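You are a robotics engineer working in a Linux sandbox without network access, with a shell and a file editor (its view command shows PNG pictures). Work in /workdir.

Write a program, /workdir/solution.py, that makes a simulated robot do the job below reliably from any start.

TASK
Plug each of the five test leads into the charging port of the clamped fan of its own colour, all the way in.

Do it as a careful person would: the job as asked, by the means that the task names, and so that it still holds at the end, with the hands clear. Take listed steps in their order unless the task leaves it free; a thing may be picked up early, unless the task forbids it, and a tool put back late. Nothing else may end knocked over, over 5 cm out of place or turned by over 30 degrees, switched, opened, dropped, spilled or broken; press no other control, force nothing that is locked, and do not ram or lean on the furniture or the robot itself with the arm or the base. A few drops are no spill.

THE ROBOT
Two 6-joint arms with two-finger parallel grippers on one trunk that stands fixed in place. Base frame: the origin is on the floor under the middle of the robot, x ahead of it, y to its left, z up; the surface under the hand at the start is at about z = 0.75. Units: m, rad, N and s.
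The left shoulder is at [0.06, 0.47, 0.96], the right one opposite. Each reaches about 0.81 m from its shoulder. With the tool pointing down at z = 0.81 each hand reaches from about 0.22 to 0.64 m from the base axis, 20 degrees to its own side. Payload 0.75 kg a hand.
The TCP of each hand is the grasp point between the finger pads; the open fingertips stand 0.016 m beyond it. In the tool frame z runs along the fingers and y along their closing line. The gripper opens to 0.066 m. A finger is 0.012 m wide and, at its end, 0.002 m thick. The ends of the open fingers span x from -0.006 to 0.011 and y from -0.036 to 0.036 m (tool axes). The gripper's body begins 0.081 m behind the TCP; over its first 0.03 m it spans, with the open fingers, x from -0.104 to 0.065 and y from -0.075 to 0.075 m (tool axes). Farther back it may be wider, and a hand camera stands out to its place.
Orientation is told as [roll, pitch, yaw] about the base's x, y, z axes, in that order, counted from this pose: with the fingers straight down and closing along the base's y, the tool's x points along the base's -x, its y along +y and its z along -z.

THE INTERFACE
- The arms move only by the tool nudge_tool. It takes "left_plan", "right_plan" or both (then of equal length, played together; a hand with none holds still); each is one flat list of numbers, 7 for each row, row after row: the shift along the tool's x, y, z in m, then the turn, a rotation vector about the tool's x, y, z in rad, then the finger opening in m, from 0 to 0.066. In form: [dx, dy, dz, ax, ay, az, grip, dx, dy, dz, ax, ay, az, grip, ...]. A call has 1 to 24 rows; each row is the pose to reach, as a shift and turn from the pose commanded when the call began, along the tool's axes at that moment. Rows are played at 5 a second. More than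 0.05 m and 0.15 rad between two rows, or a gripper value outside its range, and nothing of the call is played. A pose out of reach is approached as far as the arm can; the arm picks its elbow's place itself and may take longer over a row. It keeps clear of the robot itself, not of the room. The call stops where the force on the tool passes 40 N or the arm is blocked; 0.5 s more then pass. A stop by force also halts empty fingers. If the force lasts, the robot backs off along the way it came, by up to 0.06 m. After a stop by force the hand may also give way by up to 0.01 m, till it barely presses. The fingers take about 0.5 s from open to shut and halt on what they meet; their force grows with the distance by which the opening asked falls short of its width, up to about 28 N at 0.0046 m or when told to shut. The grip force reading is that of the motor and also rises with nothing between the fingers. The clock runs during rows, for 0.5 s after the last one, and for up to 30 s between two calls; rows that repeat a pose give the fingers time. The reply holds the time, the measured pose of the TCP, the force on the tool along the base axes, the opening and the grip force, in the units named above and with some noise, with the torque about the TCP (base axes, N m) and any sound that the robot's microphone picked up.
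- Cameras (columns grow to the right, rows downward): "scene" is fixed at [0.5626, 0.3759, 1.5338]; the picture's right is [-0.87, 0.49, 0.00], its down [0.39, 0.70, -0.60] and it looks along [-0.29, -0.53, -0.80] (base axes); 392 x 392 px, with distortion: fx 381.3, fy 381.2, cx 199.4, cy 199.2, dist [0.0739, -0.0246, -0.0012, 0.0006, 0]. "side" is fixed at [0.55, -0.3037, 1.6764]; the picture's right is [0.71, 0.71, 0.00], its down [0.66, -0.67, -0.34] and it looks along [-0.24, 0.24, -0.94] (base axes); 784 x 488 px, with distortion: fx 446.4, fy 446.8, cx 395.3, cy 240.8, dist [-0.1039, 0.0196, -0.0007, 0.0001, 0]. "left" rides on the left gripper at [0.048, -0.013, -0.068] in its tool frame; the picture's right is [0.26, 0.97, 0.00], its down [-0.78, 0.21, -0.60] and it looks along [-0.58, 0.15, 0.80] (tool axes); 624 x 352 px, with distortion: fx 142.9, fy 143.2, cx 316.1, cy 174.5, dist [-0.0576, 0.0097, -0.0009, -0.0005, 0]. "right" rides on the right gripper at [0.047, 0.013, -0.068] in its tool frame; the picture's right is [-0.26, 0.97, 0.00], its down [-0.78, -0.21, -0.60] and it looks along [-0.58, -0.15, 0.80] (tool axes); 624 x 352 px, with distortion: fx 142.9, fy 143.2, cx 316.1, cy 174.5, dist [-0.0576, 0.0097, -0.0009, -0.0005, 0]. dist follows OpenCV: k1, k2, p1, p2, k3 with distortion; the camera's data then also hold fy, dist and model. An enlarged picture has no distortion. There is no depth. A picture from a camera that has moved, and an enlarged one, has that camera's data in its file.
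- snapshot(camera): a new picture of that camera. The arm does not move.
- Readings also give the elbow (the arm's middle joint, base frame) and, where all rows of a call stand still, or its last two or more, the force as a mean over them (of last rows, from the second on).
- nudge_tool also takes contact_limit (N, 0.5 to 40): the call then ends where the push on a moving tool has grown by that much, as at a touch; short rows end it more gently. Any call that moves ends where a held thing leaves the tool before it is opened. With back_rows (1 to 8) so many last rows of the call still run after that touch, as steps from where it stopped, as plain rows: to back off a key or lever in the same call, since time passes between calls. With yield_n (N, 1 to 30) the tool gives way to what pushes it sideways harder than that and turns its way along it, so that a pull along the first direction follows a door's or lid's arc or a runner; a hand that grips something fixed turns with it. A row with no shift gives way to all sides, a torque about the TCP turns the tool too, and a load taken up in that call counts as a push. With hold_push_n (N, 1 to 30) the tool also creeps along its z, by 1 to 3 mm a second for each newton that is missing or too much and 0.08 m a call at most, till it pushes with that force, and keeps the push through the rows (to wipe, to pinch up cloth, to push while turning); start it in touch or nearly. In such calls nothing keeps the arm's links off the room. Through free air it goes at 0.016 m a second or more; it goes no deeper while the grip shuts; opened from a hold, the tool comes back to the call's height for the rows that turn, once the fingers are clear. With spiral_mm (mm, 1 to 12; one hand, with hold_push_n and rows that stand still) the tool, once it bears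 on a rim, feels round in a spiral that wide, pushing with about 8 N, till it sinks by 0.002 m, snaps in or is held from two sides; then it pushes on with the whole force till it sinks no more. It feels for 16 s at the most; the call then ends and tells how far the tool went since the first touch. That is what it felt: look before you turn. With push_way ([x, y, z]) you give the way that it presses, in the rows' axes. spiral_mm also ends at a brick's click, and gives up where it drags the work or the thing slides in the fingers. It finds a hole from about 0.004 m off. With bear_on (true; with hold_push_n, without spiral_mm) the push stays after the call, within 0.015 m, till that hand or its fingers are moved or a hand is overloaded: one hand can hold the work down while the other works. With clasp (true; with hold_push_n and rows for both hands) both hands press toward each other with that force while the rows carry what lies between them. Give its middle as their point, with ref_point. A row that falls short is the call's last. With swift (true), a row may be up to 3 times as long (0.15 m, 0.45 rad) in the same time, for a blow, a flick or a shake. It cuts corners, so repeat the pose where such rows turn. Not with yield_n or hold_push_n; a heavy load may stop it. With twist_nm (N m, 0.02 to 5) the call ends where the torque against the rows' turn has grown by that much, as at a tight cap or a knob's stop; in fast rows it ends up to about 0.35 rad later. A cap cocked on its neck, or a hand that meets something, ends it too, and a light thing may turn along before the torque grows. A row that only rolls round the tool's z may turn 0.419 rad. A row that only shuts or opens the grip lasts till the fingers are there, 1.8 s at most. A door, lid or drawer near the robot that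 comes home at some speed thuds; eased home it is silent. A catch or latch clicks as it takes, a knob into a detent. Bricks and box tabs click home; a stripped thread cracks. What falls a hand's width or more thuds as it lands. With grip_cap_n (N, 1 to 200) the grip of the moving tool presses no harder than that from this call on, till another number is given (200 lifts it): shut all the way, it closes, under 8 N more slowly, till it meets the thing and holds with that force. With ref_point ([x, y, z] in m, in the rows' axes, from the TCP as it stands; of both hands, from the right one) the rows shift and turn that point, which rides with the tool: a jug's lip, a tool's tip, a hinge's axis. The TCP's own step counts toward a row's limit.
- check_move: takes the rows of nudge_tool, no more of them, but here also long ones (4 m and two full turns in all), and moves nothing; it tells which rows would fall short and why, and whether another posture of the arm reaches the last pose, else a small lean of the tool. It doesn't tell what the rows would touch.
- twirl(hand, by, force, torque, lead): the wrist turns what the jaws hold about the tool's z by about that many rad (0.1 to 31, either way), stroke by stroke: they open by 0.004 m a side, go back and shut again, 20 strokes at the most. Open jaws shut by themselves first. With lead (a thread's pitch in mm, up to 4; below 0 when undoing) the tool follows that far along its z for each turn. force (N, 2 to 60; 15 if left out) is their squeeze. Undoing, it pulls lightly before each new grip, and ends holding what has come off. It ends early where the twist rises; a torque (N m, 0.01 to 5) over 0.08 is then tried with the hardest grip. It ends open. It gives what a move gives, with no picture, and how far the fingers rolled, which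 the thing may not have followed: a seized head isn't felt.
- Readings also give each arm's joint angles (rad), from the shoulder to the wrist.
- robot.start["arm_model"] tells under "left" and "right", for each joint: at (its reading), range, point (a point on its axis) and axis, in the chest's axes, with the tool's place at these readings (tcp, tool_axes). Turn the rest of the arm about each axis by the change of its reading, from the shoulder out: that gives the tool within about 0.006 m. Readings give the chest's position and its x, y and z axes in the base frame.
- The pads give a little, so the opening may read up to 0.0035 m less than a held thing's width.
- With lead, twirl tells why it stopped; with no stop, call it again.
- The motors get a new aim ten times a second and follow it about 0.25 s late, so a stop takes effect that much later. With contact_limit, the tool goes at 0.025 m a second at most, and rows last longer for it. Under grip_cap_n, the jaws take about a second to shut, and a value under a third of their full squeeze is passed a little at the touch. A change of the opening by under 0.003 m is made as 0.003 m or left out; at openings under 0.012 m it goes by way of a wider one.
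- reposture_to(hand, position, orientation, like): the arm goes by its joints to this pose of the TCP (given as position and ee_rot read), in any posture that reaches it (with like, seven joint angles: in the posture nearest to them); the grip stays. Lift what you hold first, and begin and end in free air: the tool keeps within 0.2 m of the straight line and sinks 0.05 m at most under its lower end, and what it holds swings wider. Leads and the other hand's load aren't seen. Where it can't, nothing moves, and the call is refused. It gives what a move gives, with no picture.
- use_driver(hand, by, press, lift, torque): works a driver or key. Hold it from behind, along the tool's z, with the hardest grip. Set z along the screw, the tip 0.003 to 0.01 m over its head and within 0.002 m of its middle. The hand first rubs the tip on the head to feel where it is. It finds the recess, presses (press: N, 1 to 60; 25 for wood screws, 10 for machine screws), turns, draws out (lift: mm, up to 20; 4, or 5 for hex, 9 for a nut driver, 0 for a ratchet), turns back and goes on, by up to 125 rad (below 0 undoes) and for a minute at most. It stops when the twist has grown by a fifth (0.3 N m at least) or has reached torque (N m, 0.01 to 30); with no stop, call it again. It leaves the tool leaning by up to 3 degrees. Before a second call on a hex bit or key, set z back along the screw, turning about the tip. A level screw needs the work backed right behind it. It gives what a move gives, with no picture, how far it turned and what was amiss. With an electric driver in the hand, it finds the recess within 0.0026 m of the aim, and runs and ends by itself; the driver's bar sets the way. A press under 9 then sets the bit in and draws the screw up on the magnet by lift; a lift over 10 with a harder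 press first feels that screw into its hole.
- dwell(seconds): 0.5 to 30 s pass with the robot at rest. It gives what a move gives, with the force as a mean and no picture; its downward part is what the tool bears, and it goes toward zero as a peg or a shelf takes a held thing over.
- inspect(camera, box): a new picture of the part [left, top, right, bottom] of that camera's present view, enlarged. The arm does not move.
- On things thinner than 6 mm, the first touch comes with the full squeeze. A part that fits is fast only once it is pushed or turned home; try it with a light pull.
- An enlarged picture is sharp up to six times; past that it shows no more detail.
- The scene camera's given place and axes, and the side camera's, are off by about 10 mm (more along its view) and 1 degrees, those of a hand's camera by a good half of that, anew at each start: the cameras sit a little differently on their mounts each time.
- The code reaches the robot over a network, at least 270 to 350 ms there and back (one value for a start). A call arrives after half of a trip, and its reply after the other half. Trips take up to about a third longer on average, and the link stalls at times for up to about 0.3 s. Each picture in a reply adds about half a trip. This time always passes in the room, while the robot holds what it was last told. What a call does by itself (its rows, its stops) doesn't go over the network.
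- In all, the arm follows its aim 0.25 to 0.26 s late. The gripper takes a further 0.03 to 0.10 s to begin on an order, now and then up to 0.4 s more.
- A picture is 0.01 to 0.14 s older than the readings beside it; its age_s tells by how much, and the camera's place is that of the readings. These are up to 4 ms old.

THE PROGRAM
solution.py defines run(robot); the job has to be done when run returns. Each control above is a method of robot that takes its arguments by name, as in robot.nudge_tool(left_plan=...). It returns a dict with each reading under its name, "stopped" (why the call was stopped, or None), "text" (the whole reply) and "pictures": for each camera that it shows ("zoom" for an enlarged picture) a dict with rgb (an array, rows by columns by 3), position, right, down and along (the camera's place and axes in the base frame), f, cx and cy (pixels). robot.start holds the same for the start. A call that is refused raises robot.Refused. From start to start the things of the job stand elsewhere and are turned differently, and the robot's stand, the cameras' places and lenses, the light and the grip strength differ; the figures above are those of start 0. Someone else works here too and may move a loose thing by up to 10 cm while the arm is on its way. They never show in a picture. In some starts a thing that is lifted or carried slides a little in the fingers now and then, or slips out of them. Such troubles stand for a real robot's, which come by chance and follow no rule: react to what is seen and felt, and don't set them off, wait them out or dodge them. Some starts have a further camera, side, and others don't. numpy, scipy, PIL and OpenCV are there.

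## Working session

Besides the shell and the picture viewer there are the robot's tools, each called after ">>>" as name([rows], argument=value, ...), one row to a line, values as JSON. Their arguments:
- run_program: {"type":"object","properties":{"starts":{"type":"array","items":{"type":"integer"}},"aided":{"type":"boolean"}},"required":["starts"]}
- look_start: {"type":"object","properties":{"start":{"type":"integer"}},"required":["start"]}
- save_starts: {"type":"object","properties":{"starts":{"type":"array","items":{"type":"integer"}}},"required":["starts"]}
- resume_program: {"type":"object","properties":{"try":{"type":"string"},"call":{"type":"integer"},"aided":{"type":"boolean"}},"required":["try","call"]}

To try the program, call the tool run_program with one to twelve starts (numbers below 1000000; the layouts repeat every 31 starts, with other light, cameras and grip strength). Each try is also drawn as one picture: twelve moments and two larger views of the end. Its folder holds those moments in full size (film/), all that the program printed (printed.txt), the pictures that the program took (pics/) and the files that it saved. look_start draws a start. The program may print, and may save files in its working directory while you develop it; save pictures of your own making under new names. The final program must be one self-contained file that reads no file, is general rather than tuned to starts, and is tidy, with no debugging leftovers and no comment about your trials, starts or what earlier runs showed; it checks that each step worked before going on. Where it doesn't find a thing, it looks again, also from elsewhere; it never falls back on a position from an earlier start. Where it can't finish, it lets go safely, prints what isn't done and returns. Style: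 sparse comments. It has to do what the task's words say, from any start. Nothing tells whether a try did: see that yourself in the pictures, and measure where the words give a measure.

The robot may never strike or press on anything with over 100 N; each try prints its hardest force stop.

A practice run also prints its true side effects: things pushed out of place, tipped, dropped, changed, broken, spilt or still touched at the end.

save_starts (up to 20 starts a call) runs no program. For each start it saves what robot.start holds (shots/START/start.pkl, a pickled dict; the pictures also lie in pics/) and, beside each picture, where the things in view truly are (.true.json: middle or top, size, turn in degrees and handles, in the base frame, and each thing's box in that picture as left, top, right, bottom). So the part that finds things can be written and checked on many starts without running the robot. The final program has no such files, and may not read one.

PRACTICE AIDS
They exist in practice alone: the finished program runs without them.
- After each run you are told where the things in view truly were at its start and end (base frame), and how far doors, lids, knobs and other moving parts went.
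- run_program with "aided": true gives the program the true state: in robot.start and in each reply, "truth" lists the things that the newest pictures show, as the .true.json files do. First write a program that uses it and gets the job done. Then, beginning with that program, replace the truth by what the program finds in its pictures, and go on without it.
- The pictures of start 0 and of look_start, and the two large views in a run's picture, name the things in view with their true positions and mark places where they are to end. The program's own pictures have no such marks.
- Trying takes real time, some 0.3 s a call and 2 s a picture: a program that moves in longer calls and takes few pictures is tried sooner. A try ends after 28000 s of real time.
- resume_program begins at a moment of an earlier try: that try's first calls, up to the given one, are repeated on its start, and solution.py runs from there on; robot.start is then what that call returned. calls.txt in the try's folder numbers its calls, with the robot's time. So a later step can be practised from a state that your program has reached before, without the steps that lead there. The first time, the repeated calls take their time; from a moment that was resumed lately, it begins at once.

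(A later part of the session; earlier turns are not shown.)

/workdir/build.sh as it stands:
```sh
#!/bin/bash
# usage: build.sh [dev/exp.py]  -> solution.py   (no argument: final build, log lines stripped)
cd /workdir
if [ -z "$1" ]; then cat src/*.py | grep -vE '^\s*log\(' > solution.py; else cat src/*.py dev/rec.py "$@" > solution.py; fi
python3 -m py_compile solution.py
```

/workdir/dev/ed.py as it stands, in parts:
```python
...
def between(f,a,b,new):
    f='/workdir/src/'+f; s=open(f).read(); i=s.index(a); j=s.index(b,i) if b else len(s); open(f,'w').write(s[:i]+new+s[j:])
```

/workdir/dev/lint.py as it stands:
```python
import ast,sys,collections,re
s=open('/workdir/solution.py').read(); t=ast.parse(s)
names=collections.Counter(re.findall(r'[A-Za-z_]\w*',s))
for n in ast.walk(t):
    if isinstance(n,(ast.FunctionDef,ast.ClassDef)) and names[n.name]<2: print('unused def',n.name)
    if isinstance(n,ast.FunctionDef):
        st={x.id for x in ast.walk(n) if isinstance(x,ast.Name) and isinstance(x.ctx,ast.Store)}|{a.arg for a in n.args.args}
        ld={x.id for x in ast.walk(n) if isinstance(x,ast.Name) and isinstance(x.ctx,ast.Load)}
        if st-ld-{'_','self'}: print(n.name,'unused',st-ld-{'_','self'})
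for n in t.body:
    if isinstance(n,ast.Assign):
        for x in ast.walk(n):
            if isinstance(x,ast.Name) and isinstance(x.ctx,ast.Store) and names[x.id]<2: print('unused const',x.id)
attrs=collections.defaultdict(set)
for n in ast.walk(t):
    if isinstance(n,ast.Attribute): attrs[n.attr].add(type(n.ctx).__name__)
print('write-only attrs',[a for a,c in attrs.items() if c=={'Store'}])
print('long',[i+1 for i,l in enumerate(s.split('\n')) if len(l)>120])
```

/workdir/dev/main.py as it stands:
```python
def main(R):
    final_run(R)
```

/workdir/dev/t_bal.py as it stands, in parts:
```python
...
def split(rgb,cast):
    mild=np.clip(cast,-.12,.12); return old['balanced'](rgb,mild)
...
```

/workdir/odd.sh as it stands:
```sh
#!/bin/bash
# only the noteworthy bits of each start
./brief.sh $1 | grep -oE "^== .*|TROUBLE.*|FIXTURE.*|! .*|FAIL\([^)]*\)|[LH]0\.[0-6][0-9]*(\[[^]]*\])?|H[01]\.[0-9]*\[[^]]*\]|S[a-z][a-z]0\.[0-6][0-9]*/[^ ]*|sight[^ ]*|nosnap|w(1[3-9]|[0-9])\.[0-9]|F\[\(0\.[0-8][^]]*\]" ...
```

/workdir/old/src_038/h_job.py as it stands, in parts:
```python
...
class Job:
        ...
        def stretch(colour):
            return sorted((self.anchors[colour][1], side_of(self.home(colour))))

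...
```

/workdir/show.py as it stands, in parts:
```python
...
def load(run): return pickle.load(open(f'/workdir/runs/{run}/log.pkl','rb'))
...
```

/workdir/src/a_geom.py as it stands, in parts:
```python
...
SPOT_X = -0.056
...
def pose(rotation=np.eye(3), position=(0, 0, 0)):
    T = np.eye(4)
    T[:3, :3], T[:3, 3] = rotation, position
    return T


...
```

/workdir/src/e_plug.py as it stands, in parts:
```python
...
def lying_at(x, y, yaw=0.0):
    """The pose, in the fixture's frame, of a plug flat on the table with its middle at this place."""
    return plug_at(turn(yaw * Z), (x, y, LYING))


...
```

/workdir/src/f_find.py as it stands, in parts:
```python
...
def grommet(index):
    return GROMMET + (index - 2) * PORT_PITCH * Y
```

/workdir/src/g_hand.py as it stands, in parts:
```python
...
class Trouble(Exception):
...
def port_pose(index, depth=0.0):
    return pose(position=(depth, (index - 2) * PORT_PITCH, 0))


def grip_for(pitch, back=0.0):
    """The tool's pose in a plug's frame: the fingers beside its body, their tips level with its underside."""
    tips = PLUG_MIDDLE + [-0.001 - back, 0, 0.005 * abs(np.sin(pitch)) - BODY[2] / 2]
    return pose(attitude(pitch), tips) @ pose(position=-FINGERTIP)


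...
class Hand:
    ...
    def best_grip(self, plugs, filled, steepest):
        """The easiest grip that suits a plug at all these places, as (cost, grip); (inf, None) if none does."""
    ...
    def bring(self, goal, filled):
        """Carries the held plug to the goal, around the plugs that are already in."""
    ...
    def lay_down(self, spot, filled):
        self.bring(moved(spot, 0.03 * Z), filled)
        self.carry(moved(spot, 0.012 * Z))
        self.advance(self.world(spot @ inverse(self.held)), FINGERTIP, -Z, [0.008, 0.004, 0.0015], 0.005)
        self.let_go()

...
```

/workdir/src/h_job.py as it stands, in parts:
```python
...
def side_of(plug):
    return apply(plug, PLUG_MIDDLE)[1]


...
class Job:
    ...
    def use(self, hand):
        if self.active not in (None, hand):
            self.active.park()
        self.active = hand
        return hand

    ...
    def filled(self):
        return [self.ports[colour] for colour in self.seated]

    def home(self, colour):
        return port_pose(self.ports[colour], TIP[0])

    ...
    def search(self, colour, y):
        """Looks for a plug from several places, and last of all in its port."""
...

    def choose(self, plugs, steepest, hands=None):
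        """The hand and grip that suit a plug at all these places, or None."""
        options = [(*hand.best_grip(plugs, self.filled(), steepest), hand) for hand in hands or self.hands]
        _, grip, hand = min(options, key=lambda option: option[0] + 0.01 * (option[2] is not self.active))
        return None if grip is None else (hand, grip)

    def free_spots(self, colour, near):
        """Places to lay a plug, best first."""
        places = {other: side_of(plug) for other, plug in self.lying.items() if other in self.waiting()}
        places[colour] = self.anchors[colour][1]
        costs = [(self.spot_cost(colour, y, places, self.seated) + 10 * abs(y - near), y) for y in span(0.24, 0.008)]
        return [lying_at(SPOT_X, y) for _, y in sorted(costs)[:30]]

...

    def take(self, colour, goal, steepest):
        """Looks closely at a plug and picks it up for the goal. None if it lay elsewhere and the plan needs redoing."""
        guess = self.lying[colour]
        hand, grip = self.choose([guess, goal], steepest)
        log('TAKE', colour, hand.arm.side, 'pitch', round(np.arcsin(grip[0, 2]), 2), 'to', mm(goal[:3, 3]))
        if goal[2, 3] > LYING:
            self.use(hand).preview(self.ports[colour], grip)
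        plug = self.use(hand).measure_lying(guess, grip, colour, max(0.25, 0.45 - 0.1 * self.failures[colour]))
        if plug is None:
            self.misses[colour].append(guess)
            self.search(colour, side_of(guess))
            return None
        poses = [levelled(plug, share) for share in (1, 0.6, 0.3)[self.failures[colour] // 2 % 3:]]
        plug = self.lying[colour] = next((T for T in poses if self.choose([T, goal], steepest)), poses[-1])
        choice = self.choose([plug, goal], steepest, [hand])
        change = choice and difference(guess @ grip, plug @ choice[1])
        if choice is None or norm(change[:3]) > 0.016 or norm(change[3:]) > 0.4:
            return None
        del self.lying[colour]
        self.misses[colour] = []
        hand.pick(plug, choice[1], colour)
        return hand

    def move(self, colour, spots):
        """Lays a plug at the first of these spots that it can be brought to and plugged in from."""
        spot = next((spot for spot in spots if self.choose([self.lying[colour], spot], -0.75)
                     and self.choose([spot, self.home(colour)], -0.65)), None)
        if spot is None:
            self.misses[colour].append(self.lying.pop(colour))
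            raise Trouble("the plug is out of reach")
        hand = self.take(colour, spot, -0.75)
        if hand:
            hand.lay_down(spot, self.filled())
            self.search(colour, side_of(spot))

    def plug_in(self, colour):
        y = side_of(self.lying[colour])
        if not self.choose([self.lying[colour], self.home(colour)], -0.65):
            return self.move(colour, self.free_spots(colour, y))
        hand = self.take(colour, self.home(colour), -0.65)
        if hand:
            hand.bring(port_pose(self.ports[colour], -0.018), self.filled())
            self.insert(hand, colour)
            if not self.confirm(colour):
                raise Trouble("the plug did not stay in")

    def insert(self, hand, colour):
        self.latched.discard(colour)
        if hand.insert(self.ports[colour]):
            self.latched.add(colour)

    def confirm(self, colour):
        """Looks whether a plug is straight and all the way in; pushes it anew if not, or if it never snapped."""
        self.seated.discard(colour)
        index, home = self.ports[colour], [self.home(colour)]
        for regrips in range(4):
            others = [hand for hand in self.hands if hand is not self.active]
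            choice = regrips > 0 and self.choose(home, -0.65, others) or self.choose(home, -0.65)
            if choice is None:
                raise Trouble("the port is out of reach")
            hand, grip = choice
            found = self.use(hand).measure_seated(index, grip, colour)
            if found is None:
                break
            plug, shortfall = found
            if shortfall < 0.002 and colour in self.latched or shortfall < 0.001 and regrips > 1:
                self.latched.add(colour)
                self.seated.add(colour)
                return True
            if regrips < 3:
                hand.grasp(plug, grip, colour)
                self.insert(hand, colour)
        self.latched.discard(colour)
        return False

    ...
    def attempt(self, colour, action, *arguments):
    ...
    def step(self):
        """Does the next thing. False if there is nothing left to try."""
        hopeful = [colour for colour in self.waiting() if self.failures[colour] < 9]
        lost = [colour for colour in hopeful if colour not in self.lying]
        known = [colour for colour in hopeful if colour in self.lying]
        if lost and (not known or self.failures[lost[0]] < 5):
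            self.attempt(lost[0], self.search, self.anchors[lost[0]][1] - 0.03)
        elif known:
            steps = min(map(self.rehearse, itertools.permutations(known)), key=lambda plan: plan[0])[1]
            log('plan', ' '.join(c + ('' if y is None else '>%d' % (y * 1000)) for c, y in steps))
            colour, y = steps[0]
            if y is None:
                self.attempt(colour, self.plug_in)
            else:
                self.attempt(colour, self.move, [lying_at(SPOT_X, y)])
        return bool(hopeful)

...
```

```bash
cd /workdir; python3 - <<'P'
from dev.ed import *
H='h_job.py'
between(H,"    def choose(","    def free_spots(",'''    def choose(self, plugs, steepest, hands):
        """The hand and grip that suit a plug at all these places, or None."""
        options = [(*hand.best_grip(plugs, self.filled(), steepest), hand) for hand in hands]
        _, grip, hand = min(options, key=lambda option: option[0] + 0.01 * (option[2] is not self.active))
        return None if grip is None else (hand, grip)

    def able(self, colour):
        """The hands that reach this port with ease; a stretched arm is unsteady, so it is the last resort."""
        easy = [hand for hand in self.hands if hand.stretch(self.home(colour) @ grip_for(-0.55)) < 0.955]
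        return easy if easy and self.failures[colour] < 4 else self.hands

''')
sub(H,'''    def take(self, colour, goal, steepest):''','''    def take(self, colour, goal, steepest, hands):''')
sub(H,"hand, grip = self.choose([guess, goal], steepest)","hand, grip = self.choose([guess, goal], steepest, hands)")
sub(H,"if self.choose([T, goal], steepest)), poses[-1])","if self.choose([T, goal], steepest, hands)), poses[-1])")
sub(H,"""if self.choose([self.lying[colour], spot], -0.75)
                     and self.choose([spot, self.home(colour)], -0.65)), None)""","""if self.choose([self.lying[colour], spot], -0.75, self.hands)
                     and self.choose([spot, self.home(colour)], -0.65, self.able(colour) if last else self.hands)), None)""".replace("self.able(colour) if last else self.hands","hands"))
sub(H,"""    def move(self, colour, spots):
        \"\"\"Lays a plug at the first of these spots that it can be brought to and plugged in from.\"\"\"""","""    def move(self, colour, spots, hands):
        \"\"\"Lays a plug at the first of these spots that it can be brought to, and plugged in from by these hands.\"\"\"""")
sub(H,"hand = self.take(colour, spot, -0.75)","hand = self.take(colour, spot, -0.75, self.hands)")
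between(H,"        y = side_of(self.lying[colour])\n        if not self.choose(","        if hand:\n            hand.bring","""        plug, hands = self.lying[colour], self.able(colour)
        if not self.choose([plug, self.home(colour)], -0.65, hands):
            return self.move(colour, self.free_spots(colour, side_of(plug)), hands)
        hand = self.take(colour, self.home(colour), -0.65, hands)
""")
sub(H,"or self.choose(home, -0.65)\n","or self.choose(home, -0.65, self.hands)\n")
sub(H,"self.attempt(colour, self.move, [lying_at(SPOT_X, y)])","self.attempt(colour, self.move, [lying_at(SPOT_X, y)], self.hands)")
P
cat > dev/t_plan.py <<'E'
from dev.common import *
s=load('040_start98')[0]['r']
class R: start=s; Refused=KeyError
class Sv: pass
rng=np.random.default_rng(int(sys.argv[1]) if len(sys.argv)>1 else 0)
def log(*a,**k): pass
def sim(x,y):
    job=Job(R); out=[]
    for h in job.hands: h.survey=Sv(); h.survey.frame=pose(position=(x,y,.8165)); h.park=lambda:None
    job.ports=dict(blue=0,white=1,yellow=2,black=3,pink=4)
    job.anchors={c:grommet(i) for i,c in enumerate('yellow blue white pink black'.split())}
    true={c:lying_at(rng.uniform(-.085,-.005),a[1]-rng.uniform(0.0,.07)+.01-.01*0,rng.uniform(-.14,.14)) for c,a in job.anchors.items()}
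    job.lying=dict(true)
    def take(colour,goal,steepest,hands):
        hand,grip=job.choose([job.lying.pop(colour),goal],steepest,hands); job.use(hand)
        out.append(f"{colour[:3]}{hand.arm.side[0].upper()}{'' if goal[2,3]>-.01 else '>%d'%(goal[1,3]*1000)}({hand.stretch(true[colour]@grip)*100:.0f},{hand.stretch(goal@grip)*100:.0f})")
        true[colour]=goal; hand.lay_down=hand.bring=lambda *a:None; return hand
    job.take=take; job.search=lambda c,y:job.lying.__setitem__(c,true[c]); job.insert=lambda *a:None
    job.confirm=lambda c:job.seated.add(c) or True
    globals()['print']=lambda t:out.append('!'+t[:3])
    g=Job.attempt.__globals__; g['print']=lambda t:out.append('!'+t[:3]); g['log']=log
    t=time.time()
    for _ in range(60):
        if not job.step(): break
    sys.stdout.write(f"{x} {y} {len(job.seated)} {time.time()-t:.0f}s "+' '.join(out)+'\n')
for x in (.353,.403,.453,.503):
    for y in (-.1,-.05,0,.05,.1): sim(x,y)
E
python3 -m dev.t_plan | cut -c1-250
```

```text
0.353 -0.1 5 1s yelR>-223(75,86) bluR(94,58) whiR(77,64) blaL>223(72,86) pinL(89,75) yelR(86,71) blaL(86,88)
0.353 -0.05 5 1s yelR>-223(90,83) bluR(89,64) whiR(92,68) pinR>17(87,86) blaL(71,79) pinL(87,69) yelR(86,78)
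0.353 0 5 1s yelR>-223(73,86) bluR(72,64) whiR(81,74) pinL>17(87,86) blaL(77,74) pinL(86,64) yelR(86,85)
0.353 0.05 5 1s yelR>-223(70,86) bluR(94,71) whiR(91,81) pinL>17(88,86) blaL(69,66) pinL(86,64) yelR(86,93)
0.353 0.1 5 1s !yel !yel !yel !yel !yel bluR(87,76) whiR(93,88) pinL>17(89,79) blaL(83,64) pinL(86,64) yelL(88,71)
0.403 -0.1 5 1s yelR>-223(59,61) bluR(61,53) whiR(70,65) blaL>223(76,66) pinL(92,81) yelR(61,75) blaL(67,92)
0.403 -0.05 5 1s yelR>-223(56,65) bluR(64,61) whiR(70,71) pinL>17(83,90) blaL(76,85) pinL(90,74) yelR(61,82)
0.403 0 5 1s yelR>-223(62,61) bluR(74,67) whiR(82,78) pinL>17(78,83) blaL(73,78) pinL(83,67) yelR(61,89)
0.403 0.05 5 1s yelR>-223(68,61) bluR(85,74) whiL(76,92) pinL>17(68,75) blaL(60,71) pinL(75,61) yelR(65,95)
0.403 0.1 5 1s !yel !yel !yel !yel bluR(91,79) whiL(75,86) pinL>17(63,68) blaL(55,65) pinL(68,56) yelL(97,70)
0.453 -0.1 5 1s yelR>-223(54,50) bluR(68,62) whiR(79,68) pinR>17(85,77) blaR(92,91) pinR>24(77,78) pinL(97,80) yelR(50,80)
0.453 -0.05 5 1s yelR>-223(61,54) bluR(75,67) whiR(86,72) pinR>17(93,84) blaL(82,87) pinL(94,79) yelR(54,87)
0.453 0 5 1s yelR>-223(74,60) bluR(78,73) whiR(84,83) yelR(60,93) blaL>223(67,60) pinL(77,73) blaL(60,83)
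0.453 0.05 5 2s yelR>-223(79,66) bluR(86,77) whiR(94,89) pinL>17(76,80) blaL(60,76) pinL(80,67) yelR>-8(64,94) yelL(83,87)
0.453 0.1 5 2s !yel !yel !yel !yel !yel bluR(94,80) whiL(81,91) blaL>223(51,50) pinL(72,62) blaL(50,71) yelL(92,76)
0.503 -0.1 5 1s yelR>-223(66,57) bluR(74,69) whiR(80,77) !pin !pin !pin !pin !pin yelR(57,86) blaR(97,90) pinL(93,88)
0.503 -0.05 5 1s yelR>-223(61,61) bluR(74,74) whiR(86,82) pinL>17(88,95) blaL(83,90) pinL(95,80) yelR(61,92)
0.503 0 5 1s yelR>-223(71,66) bluR(82,79) whiR(90,88) pinL>17(83,91) blaL(69,88) pinL(91,79) yelR(61,94)
0.503 0.05 5 2s !yel !yel !yel !yel bluR(87,84) whiR(97,88) pinL>17(81,82) blaL(74,82) pinL(84,74) yelR>-8(73,94) yelL(88,92)
0.503 0.1 5 2s !yel !yel !yel !yel !yel bluR(97,84) whiL(76,93) pinL>17(72,78) blaL(68,74) pinL(78,69) yelR>-160(83,80) yelL(97,78)
```

```bash
cd /workdir; python3 - <<'P'
from dev.ed import *
H='h_job.py'
between(H,"    def move(","    def insert(",'''    def fetch(self, colour, goal, steepest, hands):
        """Like take; but a plug that none of these hands can bring to the goal is first laid where one can."""
        plug = self.lying[colour]
        if self.choose([plug, goal], steepest, hands):
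            return self.take(colour, goal, steepest, hands)
        for spot in self.free_spots(colour, side_of(plug)):
            if self.choose([spot, goal], steepest, hands) and self.choose([plug, spot], -0.75, self.hands):
                return self.move(colour, spot)
        self.misses[colour].append(self.lying.pop(colour))
        raise Trouble("the plug is out of reach")

    def move(self, colour, spot):
        hand = self.fetch(colour, spot, -0.75, self.hands)
        if hand:
            hand.lay_down(spot, self.filled())
            self.search(colour, side_of(spot))

    def plug_in(self, colour):
        hand = self.fetch(colour, self.home(colour), -0.65, self.able(colour))
        if hand:
            hand.bring(port_pose(self.ports[colour], -0.018), self.filled())
            self.insert(hand, colour)
            if not self.confirm(colour):
                raise Trouble("the plug did not stay in")

''')
sub(H,"self.attempt(colour, self.move, [lying_at(SPOT_X, y)], self.hands)","self.attempt(colour, self.move, lying_at(SPOT_X, y))")
P
python3 -m dev.t_plan | cut -c1-250;  python3 -m dev.t_plan 1 | cut -c1-250 | grep -E "^0.(45|50)|!"
```

```text
0.353 -0.1 5 1s yelR>-223(75,86) bluR(94,58) whiR(77,64) blaL>223(72,86) pinL(89,75) yelR(86,71) blaL(86,88)
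0.353 -0.05 5 1s yelR>-223(90,83) bluR(89,64) whiR(92,68) pinR>17(87,86) blaL(71,79) pinL(87,69) yelR(86,78)
0.353 0 5 1s yelR>-223(73,86) bluR(72,64) whiR(81,74) pinL>17(87,86) blaL(77,74) pinL(86,64) yelR(86,85)
0.353 0.05 5 1s yelR>-223(70,86) bluR(94,71) whiR(91,81) pinL>17(88,86) blaL(69,66) pinL(86,64) yelR(86,93)
0.353 0.1 5 1s yelR>-223(84,86) bluR(87,76) whiR(93,88) pinL>17(89,79) blaL(83,64) pinL(86,64) yelR>-208(86,86) yelL(97,73)
0.403 -0.1 5 1s yelR>-223(59,61) bluR(61,53) whiR(70,65) blaL>223(76,66) pinL(92,81) yelR(61,75) blaL(67,92)
0.403 -0.05 5 1s yelR>-223(56,65) bluR(64,61) whiR(70,71) pinL>17(83,90) blaL(76,85) pinL(90,74) yelR(61,82)
0.403 0 5 1s yelR>-223(62,61) bluR(74,67) whiR(82,78) pinL>17(78,83) blaL(73,78) pinL(83,67) yelR(61,89)
0.403 0.05 5 1s yelR>-223(68,61) bluR(85,74) whiL(76,92) pinL>17(68,75) blaL(60,71) pinL(75,61) yelR(65,95)
0.403 0.1 5 1s yelR>-223(72,67) bluR(91,79) whiL(75,86) pinL>17(63,68) blaL(55,65) pinL(68,56) yelR>-192(67,72) yelL(96,70)
0.453 -0.1 5 1s yelR>-223(54,50) bluR(68,62) whiR(79,68) pinR>17(85,77) blaR(92,91) pinR>24(77,78) pinL(97,80) yelR(50,80)
0.453 -0.05 5 1s yelR>-223(61,54) bluR(75,67) whiR(86,72) pinR>17(93,84) blaL(82,87) pinL(94,79) yelR(54,87)
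0.453 0 5 1s yelR>-223(74,60) bluR(78,73) whiR(84,83) yelR(60,93) blaL>223(67,60) pinL(77,73) blaL(60,83)
0.453 0.05 5 1s yelR>-223(79,66) bluR(86,77) whiR(94,89) pinL>17(76,80) blaL(60,76) pinL(80,67) yelR>-8(64,94) yelL(83,87)
0.453 0.1 5 1s yelR>-223(81,72) bluR(94,80) whiL(81,91) blaL>223(51,50) pinL(72,62) yelR>-16(66,97) yelL(77,80) blaL(50,71)
0.503 -0.1 5 1s yelR>-223(66,57) bluR(74,69) whiR(80,77) pinR>17(88,82) blaR(97,90) pinR>160(76,96) yelR(57,86) pinL(85,90)
0.503 -0.05 5 1s yelR>-223(61,61) bluR(74,74) whiR(86,82) pinL>17(88,95) blaL(83,90) pinL(95,80) yelR(61,92)
0.503 0 5 1s yelR>-223(71,66) bluR(82,79) whiR(90,88) pinL>17(83,91) blaL(69,88) pinL(91,79) yelR(61,94)
0.503 0.05 5 1s yelR>-223(80,71) bluR(87,84) whiR(97,88) pinL>17(81,82) blaL(74,82) pinL(84,74) yelR>-8(65,95) yelL(88,92)
0.503 0.1 5 2s yelR>-223(89,77) bluR(97,84) whiL(76,93) pinL>17(72,78) blaL(68,74) pinL(78,69) yelR>-160(77,85) yelL(97,78)
0.453 -0.1 5 1s yelR>-223(60,47) bluR(71,62) whiR(75,71) pinR>17(89,77) blaL(83,94) pinR>24(77,78) pinL(97,80) yelR(50,80)
0.453 -0.05 5 1s yelR>-223(60,54) bluR(64,67) whiR(80,76) pinR>17(94,84) blaL(79,89) pinL(94,79) yelR(54,87)
0.453 0 5 1s yelR>-223(71,60) bluR(86,73) whiR(90,79) pinL>17(84,87) blaL(69,83) pinL(87,73) yelR(60,93)
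0.453 0.05 5 1s yelR>-223(75,66) bluR(85,79) whiR(92,89) pinL>17(78,80) blaL(63,76) pinL(80,67) yelR>-8(64,94) yelL(83,87)
0.453 0.1 5 1s yelR>-223(73,72) bluR(93,85) whiL(71,91) pinL>17(66,73) blaL(53,71) pinL(73,62) yelR>-16(66,97) yelL(77,80)
0.503 -0.1 5 1s yelR>-223(68,57) bluR(70,69) whiR(80,77) pinR>17(89,80) blaL>128(93,90) blaR(94,91) pinR>160(76,96) yelR(57,86) pinL(85,90)
0.503 -0.05 5 1s yelR>-223(66,61) bluR(81,74) whiR(88,82) pinL>17(88,95) blaL(81,94) pinL(95,80) yelR(61,92)
0.503 0 5 1s yelR>-223(78,66) bluR(82,79) whiR(96,81) yelR(61,94) blaL>223(78,63) pinL(83,79) blaL(66,88)
0.503 0.05 5 1s yelR>-223(78,71) bluR(95,84) whiL>-16(90,87) whiR(94,88) pinL>17(74,84) blaL(71,82) pinL(84,74) yelR>-8(65,95) yelL(88,92)
0.503 0.1 5 1s yelR>-223(85,77) bluR(94,86) whiL(74,93) blaL>223(64,57) pinL(77,69) yelR>-160(77,85) yelL(97,78) blaL(57,77)
```

```bash
cd /workdir; ./build.sh; python3 dev/lint.py; ./build.sh dev/main.py
```

```text
unused def run
write-only attrs []
long []
```

>>> run_program(starts=[98,36,106,137,102,129], aided=true)

```text
start 98: the program ran to its end; ended at 1086 s after 592 calls; force stops 0; side effects: none; picture: runs/046_start98/film.png
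truly, at the start (base frame, m): black test lead middle [0.398, 0.222, 0.753]; black plug middle [0.384, 0.189, 0.754], turned -91.0 degrees; pink test lead middle [0.4, 0.162, 0.753]; pink plug middle [0.386, 0.141, 0.754], turned -95.0 degrees; white test lead middle [0.398, 0.066, 0.753]; white plug middle [0.385, 0.033, 0.754], turned -94.0 degrees; blue test lead middle [0.401, -0.006, 0.753]; blue plug middle [0.394, -0.029, 0.754], turned -90.0 degrees; yellow test lead middle [0.412, -0.113, 0.753]; yellow plug middle [0.434, -0.142, 0.754], turned -83.0 degrees
truly, at the end (base frame, m): black test lead middle [0.421, 0.185, 0.791]; black plug middle [0.441, 0.13, 0.817], turned -90.0 degrees; pink test lead middle [0.43, 0.2, 0.784]; pink plug middle [0.441, 0.21, 0.816], turned -90.0 degrees; white test lead middle [0.42, 0.023, 0.773]; white plug middle [0.441, -0.03, 0.817], turned -90.0 degrees; blue test lead middle [0.422, -0.061, 0.79]; blue plug middle [0.441, -0.11, 0.816], turned -89.0 degrees; yellow test lead middle [0.412, -0.034, 0.754]; yellow plug middle [0.362, 0.022, 0.757], turned -21.0 degrees
yellow lead: the fingers did not close on the plug
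yellow lead: the fingers did not close on the plug
yellow lead: the fingers did not close on the plug
yellow lead: the fingers did not close on the plug
yellow lead: the fingers did not close on the plug
yellow lead: the fingers did not close on the plug
yellow lead: the fingers did not close on the plug
yellow lead: the fingers did not close on the plug
yellow lead: the fingers did not close on the plug
Not plugged in: yellow

start 36: the program ran to its end; ended at 1000 s after 579 calls; force stops 0; side effects: none; picture: runs/046_start36/film.png
truly, at the start (base frame, m): black test lead middle [0.398, 0.222, 0.753]; black plug middle [0.384, 0.189, 0.754], turned -91.0 degrees; pink test lead middle [0.4, 0.162, 0.753]; pink plug middle [0.386, 0.141, 0.754], turned -95.0 degrees; white test lead middle [0.398, 0.066, 0.753]; white plug middle [0.385, 0.033, 0.754], turned -94.0 degrees; blue test lead middle [0.401, -0.006, 0.753]; blue plug middle [0.394, -0.029, 0.754], turned -90.0 degrees; yellow test lead middle [0.412, -0.113, 0.753]; yellow plug middle [0.434, -0.142, 0.754], turned -83.0 degrees
truly, at the end (base frame, m): black test lead middle [0.421, 0.185, 0.79]; black plug middle [0.441, 0.13, 0.817], turned -90.0 degrees; pink test lead middle [0.43, 0.201, 0.782]; pink plug middle [0.441, 0.21, 0.817], turned -90.0 degrees; white test lead middle [0.444, 0.015, 0.778]; white plug middle [0.451, 0.014, 0.761], turned 90.0 degrees; blue test lead middle [0.421, -0.057, 0.787]; blue plug middle [0.441, -0.11, 0.817], turned -90.0 degrees; yellow test lead middle [0.441, -0.01, 0.775]; yellow plug middle [0.441, 0.05, 0.817], turned -90.0 degrees
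white lead: the plug is out of reach
white lead: the plug is out of reach
white lead: the plug is out of reach
white lead: the plug is out of reach
white lead: the plug was not found
white lead: the plug is out of reach
white lead: the plug is out of reach
white lead: the plug is out of reach
white lead: the plug was not found
Not plugged in: white

start 106: the program ran to its end; ended at 1089 s after 653 calls; force stops 0; side effects: none; picture: runs/046_start106/film.png
truly, at the start (base frame, m): black test lead middle [0.408, 0.235, 0.753]; black plug middle [0.421, 0.211, 0.754], turned -94.0 degrees; pink test lead middle [0.4, 0.156, 0.753]; pink plug middle [0.389, 0.132, 0.754], turned -94.0 degrees; white test lead middle [0.4, 0.061, 0.753]; white plug middle [0.393, 0.029, 0.754], turned -90.0 degrees; blue test lead middle [0.415, 0.0, 0.753]; blue plug middle [0.438, -0.016, 0.754], turned -95.0 degrees; yellow test lead middle [0.4, -0.101, 0.753]; yellow plug middle [0.396, -0.133, 0.754], turned -88.0 degrees
truly, at the end (base frame, m): black test lead middle [0.42, 0.183, 0.788]; black plug middle [0.441, 0.13, 0.817], turned -90.0 degrees; pink test lead middle [0.43, 0.2, 0.784]; pink plug middle [0.441, 0.21, 0.816], turned -90.0 degrees; white test lead middle [0.421, 0.018, 0.788]; white plug middle [0.441, -0.03, 0.817], turned -90.0 degrees; blue test lead middle [0.422, -0.065, 0.776]; blue plug middle [0.44, -0.112, 0.817], turned -82.0 degrees; yellow test lead middle [0.417, -0.029, 0.754]; yellow plug middle [0.376, 0.038, 0.757], turned -31.0 degrees
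yellow lead: the fingers did not close on the plug
yellow lead: the fingers did not close on the plug
yellow lead: the fingers did not close on the plug
yellow lead: the fingers did not close on the plug
yellow lead: the fingers did not close on the plug
yellow lead: the fingers did not close on the plug
yellow lead: the fingers did not close on the plug
yellow lead: the fingers did not close on the plug
yellow lead: the fingers did not close on the plug
Not plugged in: yellow

start 137: the program ran to its end; ended at 1134 s after 606 calls; force stops 1, the hardest at 40 N; side effects: none; picture: runs/046_start137/film.png
truly, at the start (base frame, m): black test lead middle [0.408, 0.235, 0.753]; black plug middle [0.421, 0.211, 0.754], turned -94.0 degrees; pink test lead middle [0.4, 0.156, 0.753]; pink plug middle [0.389, 0.132, 0.754], turned -94.0 degrees; white test lead middle [0.4, 0.061, 0.753]; white plug middle [0.393, 0.029, 0.754], turned -90.0 degrees; blue test lead middle [0.415, 0.0, 0.753]; blue plug middle [0.438, -0.016, 0.754], turned -95.0 degrees; yellow test lead middle [0.4, -0.101, 0.753]; yellow plug middle [0.396, -0.133, 0.754], turned -88.0 degrees
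truly, at the end (base frame, m): black test lead middle [0.42, 0.183, 0.788]; black plug middle [0.441, 0.13, 0.817], turned -90.0 degrees; pink test lead middle [0.431, 0.201, 0.783]; pink plug middle [0.441, 0.21, 0.817], turned -90.0 degrees; white test lead middle [0.434, 0.045, 0.792]; white plug middle [0.446, 0.024, 0.765], turned -103.0 degrees; blue test lead middle [0.419, -0.057, 0.784]; blue plug middle [0.441, -0.11, 0.817], turned -90.0 degrees; yellow test lead middle [0.439, -0.015, 0.778]; yellow plug middle [0.441, 0.05, 0.817], turned -90.0 degrees
yellow lead: the fingers did not close on the plug
white lead: the plug is out of reach
white lead: the plug is out of reach
white lead: the plug was not found
white lead: the plug is out of reach
white lead: the plug is out of reach
white lead: the plug was not found
white lead: the plug was not found
white lead: the plug is out of reach
white lead: the plug was not found
Not plugged in: white

start 102: the program ran to its end; ended at 502 s after 322 calls; force stops 0; side effects: none; picture: runs/046_start102/film.png
truly, at the start (base frame, m): black test lead middle [0.363, 0.166, 0.753]; black plug middle [0.389, 0.138, 0.754], turned -89.0 degrees; pink test lead middle [0.361, 0.097, 0.753]; pink plug middle [0.38, 0.069, 0.754], turned -94.0 degrees; white test lead middle [0.353, 0.021, 0.753]; white plug middle [0.355, -0.005, 0.754], turned -93.0 degrees; blue test lead middle [0.368, -0.045, 0.753]; blue plug middle [0.391, -0.062, 0.754], turned -91.0 degrees; yellow test lead middle [0.367, -0.122, 0.753]; yellow plug middle [0.391, -0.142, 0.754], turned -96.0 degrees
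truly, at the end (base frame, m): black test lead middle [0.369, 0.135, 0.786]; black plug middle [0.391, 0.08, 0.817], turned -90.0 degrees; pink test lead middle [0.38, 0.153, 0.779]; pink plug middle [0.391, 0.16, 0.817], turned -90.0 degrees; white test lead middle [0.37, -0.028, 0.787]; white plug middle [0.391, -0.08, 0.817], turned -90.0 degrees; blue test lead middle [0.369, -0.105, 0.785]; blue plug middle [0.391, -0.16, 0.817], turned -90.0 degrees; yellow test lead middle [0.394, -0.058, 0.771]; yellow plug middle [0.391, 0.0, 0.817], turned -90.0 degrees
All five leads are plugged in.

start 129: the program ran to its end; ended at 1123 s after 576 calls; force stops 0; side effects: none; picture: runs/046_start129/film.png
truly, at the start (base frame, m): black test lead middle [0.398, 0.222, 0.753]; black plug middle [0.384, 0.189, 0.754], turned -91.0 degrees; pink test lead middle [0.4, 0.162, 0.753]; pink plug middle [0.386, 0.141, 0.754], turned -95.0 degrees; white test lead middle [0.398, 0.066, 0.753]; white plug middle [0.385, 0.033, 0.754], turned -94.0 degrees; blue test lead middle [0.401, -0.006, 0.753]; blue plug middle [0.394, -0.029, 0.754], turned -90.0 degrees; yellow test lead middle [0.412, -0.113, 0.753]; yellow plug middle [0.434, -0.142, 0.754], turned -83.0 degrees
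truly, at the end (base frame, m): black test lead middle [0.421, 0.185, 0.79]; black plug middle [0.441, 0.13, 0.817], turned -90.0 degrees; pink test lead middle [0.429, 0.199, 0.785]; pink plug middle [0.441, 0.21, 0.817], turned -90.0 degrees; white test lead middle [0.422, 0.036, 0.775]; white plug middle [0.441, -0.03, 0.817], turned -90.0 degrees; blue test lead middle [0.421, -0.057, 0.787]; blue plug middle [0.441, -0.11, 0.817], turned -90.0 degrees; yellow test lead middle [0.416, -0.029, 0.754]; yellow plug middle [0.371, 0.033, 0.757], turned -28.0 degrees
yellow lead: the fingers did not close on the plug
yellow lead: the fingers did not close on the plug
yellow lead: the fingers did not close on the plug
yellow lead: the fingers did not close on the plug
yellow lead: the plug is out of reach
yellow lead: the plug is out of reach
yellow lead: the plug is out of reach
yellow lead: the plug is out of reach
yellow lead: the plug is out of reach
Not plugged in: yellow
```

```bash
cd /workdir; ./odd.sh 041 | cut -c1-700; ./brief.sh 041 | grep -E "^==|yellow" | cut -c1-200
```

```text
041_start* 
== 041_start*Traceback (most recent call last):
  File "<stdin>", line 3, in <module>
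FileNotFoundError: [Errno 2] No such file or directory: '/workdir/runs/041_start*/full.txt'
Traceback (most recent call last):
  File "<stdin>", line 3, in <module>
FileNotFoundError: [Errno 2] No such file or directory: '/workdir/runs/041_start*/full.txt'
```

```bash
cd /workdir && ls && wc -l src/* && cat src/h_job.py
```

```text
__pycache__
brief.sh
build.sh
dev
embed.py
give.pkl
mont.py
odd.sh
old
pics
runs
shots
show.py
solution.py
src
start0
v
  202 src/a_geom.py
  228 src/b_arm.py
   45 src/c_port.py
   72 src/d_survey.py
  185 src/e_plug.py
  157 src/f_find.py
  365 src/g_hand.py
  290 src/h_job.py
 1544 total


# ---------------------------------------------------------------- the job

def side_of(plug):
    return apply(plug, PLUG_MIDDLE)[1]


def excess(value, scale):
    return (max(value, 0.0) / scale) ** 2


class Job:
    def __init__(self, robot):
        self.troubles = (Trouble, robot.Refused, ValueError, cv2.error)
        self.hands = [Hand(robot, side) for side in ("left", "right")]
        self.active = None
        self.ports, self.anchors, self.lying = {}, {}, {}
        self.latched, self.seated = set(), set()
        self.misses = {colour: [] for colour in COLOURS}
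        self.failures = dict.fromkeys(COLOURS, 0)

    def use(self, hand):
        if self.active not in (None, hand):
            self.active.park()
        self.active = hand
        return hand

    def prepare(self):
        for hand in self.hands:
            hand.park()
        tables = []
        for hand in self.hands:
            self.use(hand).find_fingers()
            self.ports = {colour: index for index, colour in enumerate(hand.find_fixture())}
            log(hand.arm.side, ' '.join(self.ports), hand.survey.agreeing(), len(hand.survey.sightings) - 5, mm(hand.survey.x[:6]), mm(hand.survey.x[12:16]))
            tables.append(hand.scan(0.1 * hand.arm.sign, ()))
        cords = sum(table.cords() for table in tables)
        self.anchors = {colour: grommet(index) for colour, index in zip(COLOURS, linear_sum_assignment(-cords)[1])}
        log('anchors', linear_sum_assignment(-cords)[1], cords.max(1).round(2))
        self.note(tables)

    def waiting(self):
        return [colour for colour in self.ports if colour not in self.seated]

    def filled(self):
        return [self.ports[colour] for colour in self.seated]

    def home(self, colour):
        return port_pose(self.ports[colour], TIP[0])

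    # Finding plugs

    def sightings(self, tables):
        """The likeliest place of each plug that is still to be found, as (score, pose)."""
        best = {}
        for table in tables:
            for score, colour, plug in table.plugs(self.waiting()):
                score -= 0.3 * sum(norm((plug - miss)[:2, 3]) < 0.015 for miss in self.misses[colour])
                tethered = norm(apply(plug, PLUG_MIDDLE) - self.anchors[colour]) < CORD + 0.02
                if tethered and colour not in self.lying and score > best.get(colour, (0.45,))[0]:
                    best[colour] = (score, plug)
        return best

    def note(self, tables):
        for colour, (score, plug) in self.sightings(tables).items():
            log('  seen', colour, round(score, 2), mm(apply(plug, PLUG_MIDDLE)[:2]), round(heading(plug), 2), level=2)
            if score > 0.65:
                self.lying[colour] = plug

    def search(self, colour, y):
        """Looks for a plug from several places, and last of all in its port."""
        self.lying.pop(colour, None)
        anchor, tables, score = self.anchors[colour][1], [], 0.0
        for y in (y, anchor - 0.04 * np.sign(y - anchor), anchor - 0.12, anchor + 0.1):
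            station = pose(attitude(PITCH), (0, y, 0))
            hand = min(self.hands, key=lambda hand: max(hand.stretch(station), 0.95) + 1e-3 * (hand is not self.active))
            tables.append(self.use(hand).scan(y, self.filled()))
            score, plug = self.sightings(tables).get(colour, (0.0, None))
            if score > 0.8:
                break
        if score:
            log('  seen', colour, round(score, 2), mm(apply(plug, PLUG_MIDDLE)[:2]), round(heading(plug), 2), level=2)
            self.lying[colour] = plug
            return
        self.misses[colour] = []
        if not self.confirm(colour):
            raise Trouble("the plug was not found")

    # Planning

    def overhang(self, colour, y):
        """How much this lead, once plugged in, hinders picking up a plug that lies at y."""
        port, anchor = side_of(self.home(colour)), self.anchors[colour][1]
        toward = np.sign(port - anchor)
        under = min(0.06 + (port - y) * toward, max((y - anchor) * toward - 0.015, 0.06 - abs(y - port)))
        return min(excess(under, 0.015), 6.0)

    def spot_cost(self, colour, y, places, done):
        """How bad it is to lay a plug at y, with the loose plugs at `places` and the leads in `done` plugged in."""
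        anchor = self.anchors[colour][1]
        cost = sum(self.overhang(other, y) for other in done) + 2 * ((y - anchor) * (places[colour] - anchor) < 0)
        cost += excess(abs(y - anchor) - 0.09, 0.03) + excess(abs(y) - 0.23, 0.01)
        cost += sum(excess(0.035 - abs(y - place), 0.01) for other, place in places.items() if other != colour)
        return cost + sum(excess(0.022 - abs(y - anchor[1]), 0.025 if other in done else 0.01)
                          for other, anchor in self.anchors.items())

    def rehearse(self, order):
        """The cost of plugging in this order, and its steps; a plug that a lead would cover is moved aside first."""
        places = {colour: side_of(self.lying[colour]) for colour in order}
        cost, steps, done = 0.0, [], list(self.seated)
        for colour in order:
            port = side_of(self.home(colour))
            beyond = port + np.sign(port - self.anchors[colour][1]) * np.array([0.043, 0.052, 0.063])
            for other in order[order.index(colour) + 1:]:
                effort, y = min((1 + self.overhang(colour, y) + self.spot_cost(other, y, places, done), y)
                                for y in beyond)
                hindrance = self.overhang(colour, places[other])
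                cost += min(effort, hindrance)
                if effort + self.failures[other] < hindrance:
                    places[other] = y
                    steps.append((other, y))
            start = places.pop(colour)
            cost += 0.1 * sum(min(start, port) < side_of(self.home(other)) < max(start, port) for other in done)
            swept = sorted((start, port, self.anchors[colour][1]))
            cost += sum(swept[0] < place < swept[2] for place in places.values())
            steps.append((colour, None))
            done.append(colour)
        return cost, steps

    def choose(self, plugs, steepest, hands):
        """The hand and grip that suit a plug at all these places, or None."""
        options = [(*hand.best_grip(plugs, self.filled(), steepest), hand) for hand in hands]
        _, grip, hand = min(options, key=lambda option: option[0] + 0.01 * (option[2] is not self.active))
        return None if grip is None else (hand, grip)

    def able(self, colour):
        """The hands that reach this port with ease; a stretched arm is unsteady, so it is the last resort."""
        easy = [hand for hand in self.hands if hand.stretch(self.home(colour) @ grip_for(-0.55)) < 0.955]
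        return easy if easy and self.failures[colour] < 4 else self.hands

    def free_spots(self, colour, near):
        """Places to lay a plug, best first."""
        places = {other: side_of(plug) for other, plug in self.lying.items() if other in self.waiting()}
        places[colour] = self.anchors[colour][1]
        costs = [(self.spot_cost(colour, y, places, self.seated) + 10 * abs(y - near), y) for y in span(0.24, 0.008)]
        return [lying_at(SPOT_X, y) for _, y in sorted(costs)[:30]]

    # Doing

    def take(self, colour, goal, steepest, hands):
        """Looks closely at a plug and picks it up for the goal. None if it lay elsewhere and the plan needs redoing."""
        guess = self.lying[colour]
        hand, grip = self.choose([guess, goal], steepest, hands)
        log('TAKE', colour, hand.arm.side, 'pitch', round(np.arcsin(grip[0, 2]), 2), 'to', mm(goal[:3, 3]))
        if goal[2, 3] > LYING:
            self.use(hand).preview(self.ports[colour], grip)
        plug = self.use(hand).measure_lying(guess, grip, colour, max(0.25, 0.45 - 0.1 * self.failures[colour]))
        if plug is None:
            self.misses[colour].append(guess)
            self.search(colour, side_of(guess))
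            return None
        poses = [levelled(plug, share) for share in (1, 0.6, 0.3)[self.failures[colour] // 2 % 3:]]
        plug = self.lying[colour] = next((T for T in poses if self.choose([T, goal], steepest, hands)), poses[-1])
        choice = self.choose([plug, goal], steepest, [hand])
        change = choice and difference(guess @ grip, plug @ choice[1])
        if choice is None or norm(change[:3]) > 0.016 or norm(change[3:]) > 0.4:
            return None
        del self.lying[colour]
        self.misses[colour] = []
        hand.pick(plug, choice[1], colour)
        return hand

    def fetch(self, colour, goal, steepest, hands):
        """Like take; but a plug that none of these hands can bring to the goal is first laid where one can."""
        plug = self.lying[colour]
        if self.choose([plug, goal], steepest, hands):
            return self.take(colour, goal, steepest, hands)
        for spot in self.free_spots(colour, side_of(plug)):
            if self.choose([spot, goal], steepest, hands) and self.choose([plug, spot], -0.75, self.hands):
                return self.move(colour, spot)
        self.misses[colour].append(self.lying.pop(colour))
        raise Trouble("the plug is out of reach")

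    def move(self, colour, spot):
        hand = self.fetch(colour, spot, -0.75, self.hands)
        if hand:
            hand.lay_down(spot, self.filled())
            self.search(colour, side_of(spot))

    def plug_in(self, colour):
        hand = self.fetch(colour, self.home(colour), -0.65, self.able(colour))
        if hand:
            hand.bring(port_pose(self.ports[colour], -0.018), self.filled())
            self.insert(hand, colour)
            if not self.confirm(colour):
                raise Trouble("the plug did not stay in")

    def insert(self, hand, colour):
        self.latched.discard(colour)
        if hand.insert(self.ports[colour]):
            self.latched.add(colour)

    def confirm(self, colour):
        """Looks whether a plug is straight and all the way in; pushes it anew if not, or if it never snapped."""
        self.seated.discard(colour)
        index, home = self.ports[colour], [self.home(colour)]
        for regrips in range(4):
            others = [hand for hand in self.hands if hand is not self.active]
            choice = regrips > 0 and self.choose(home, -0.65, others) or self.choose(home, -0.65, self.hands)
            if choice is None:
                raise Trouble("the port is out of reach")
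            hand, grip = choice
            found = self.use(hand).measure_seated(index, grip, colour)
            if found is None:
                break
            plug, shortfall = found
            if shortfall < 0.002 and colour in self.latched or shortfall < 0.001 and regrips > 1:
                self.latched.add(colour)
                self.seated.add(colour)
                return True
            if regrips < 3:
                hand.grasp(plug, grip, colour)
                self.insert(hand, colour)
        self.latched.discard(colour)
        return False

    def set_down(self):
        """Frees the hand after a trouble: a plug that is still held is laid on the table."""
        hand = self.active
        if hand is None or hand.held is None:
            return
        with contextlib.suppress(*self.troubles):
            if hand.arm.width > 0.0095:
                spots = [spot for spot in self.free_spots(hand.colour, side_of(hand.plug()))
                         if hand.stretch(spot @ inverse(hand.held)) < REACH]
                if spots:
                    hand.lay_down(spots[0], self.filled())
        if hand.held is not None:
            hand.let_go()

    def attempt(self, colour, action, *arguments):
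        try:
            action(colour, *arguments)
        except self.troubles as trouble:
            print(f"{colour} lead: {trouble}")
            log('TROUBLE', colour, trouble)
            self.failures[colour] += 1
            self.set_down()

    def step(self):
        """Does the next thing. False if there is nothing left to try."""
        hopeful = [colour for colour in self.waiting() if self.failures[colour] < 9]
        lost = [colour for colour in hopeful if colour not in self.lying]
        known = [colour for colour in hopeful if colour in self.lying]
        if lost and (not known or self.failures[lost[0]] < 5):
            self.attempt(lost[0], self.search, self.anchors[lost[0]][1] - 0.03)
        elif known:
            steps = min(map(self.rehearse, itertools.permutations(known)), key=lambda plan: plan[0])[1]
            log('plan', ' '.join(c + ('' if y is None else '>%d' % (y * 1000)) for c, y in steps))
            colour, y = steps[0]
            if y is None:
                self.attempt(colour, self.plug_in)
            else:
                self.attempt(colour, self.move, lying_at(SPOT_X, y))
        return bool(hopeful)

    def work(self):
        self.prepare()
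        for _ in range(90):
            if not self.step():
                before = len(self.seated)
                for colour in sorted(self.seated, key=self.ports.get, reverse=self.active.arm.sign > 0):
                    self.attempt(colour, self.confirm)
                if len(self.seated) == before:
                    return


def run(robot):
    job = Job(robot)
    try:
        job.work()
    except job.troubles as trouble:
        print("Stopped:", trouble)
    finally:
        job.set_down()
        if job.active:
            job.active.park()
    missing = [colour for colour in COLOURS if colour not in job.seated]
    print("Not plugged in: " + ", ".join(missing) if missing else "All five leads are plugged in.")
```

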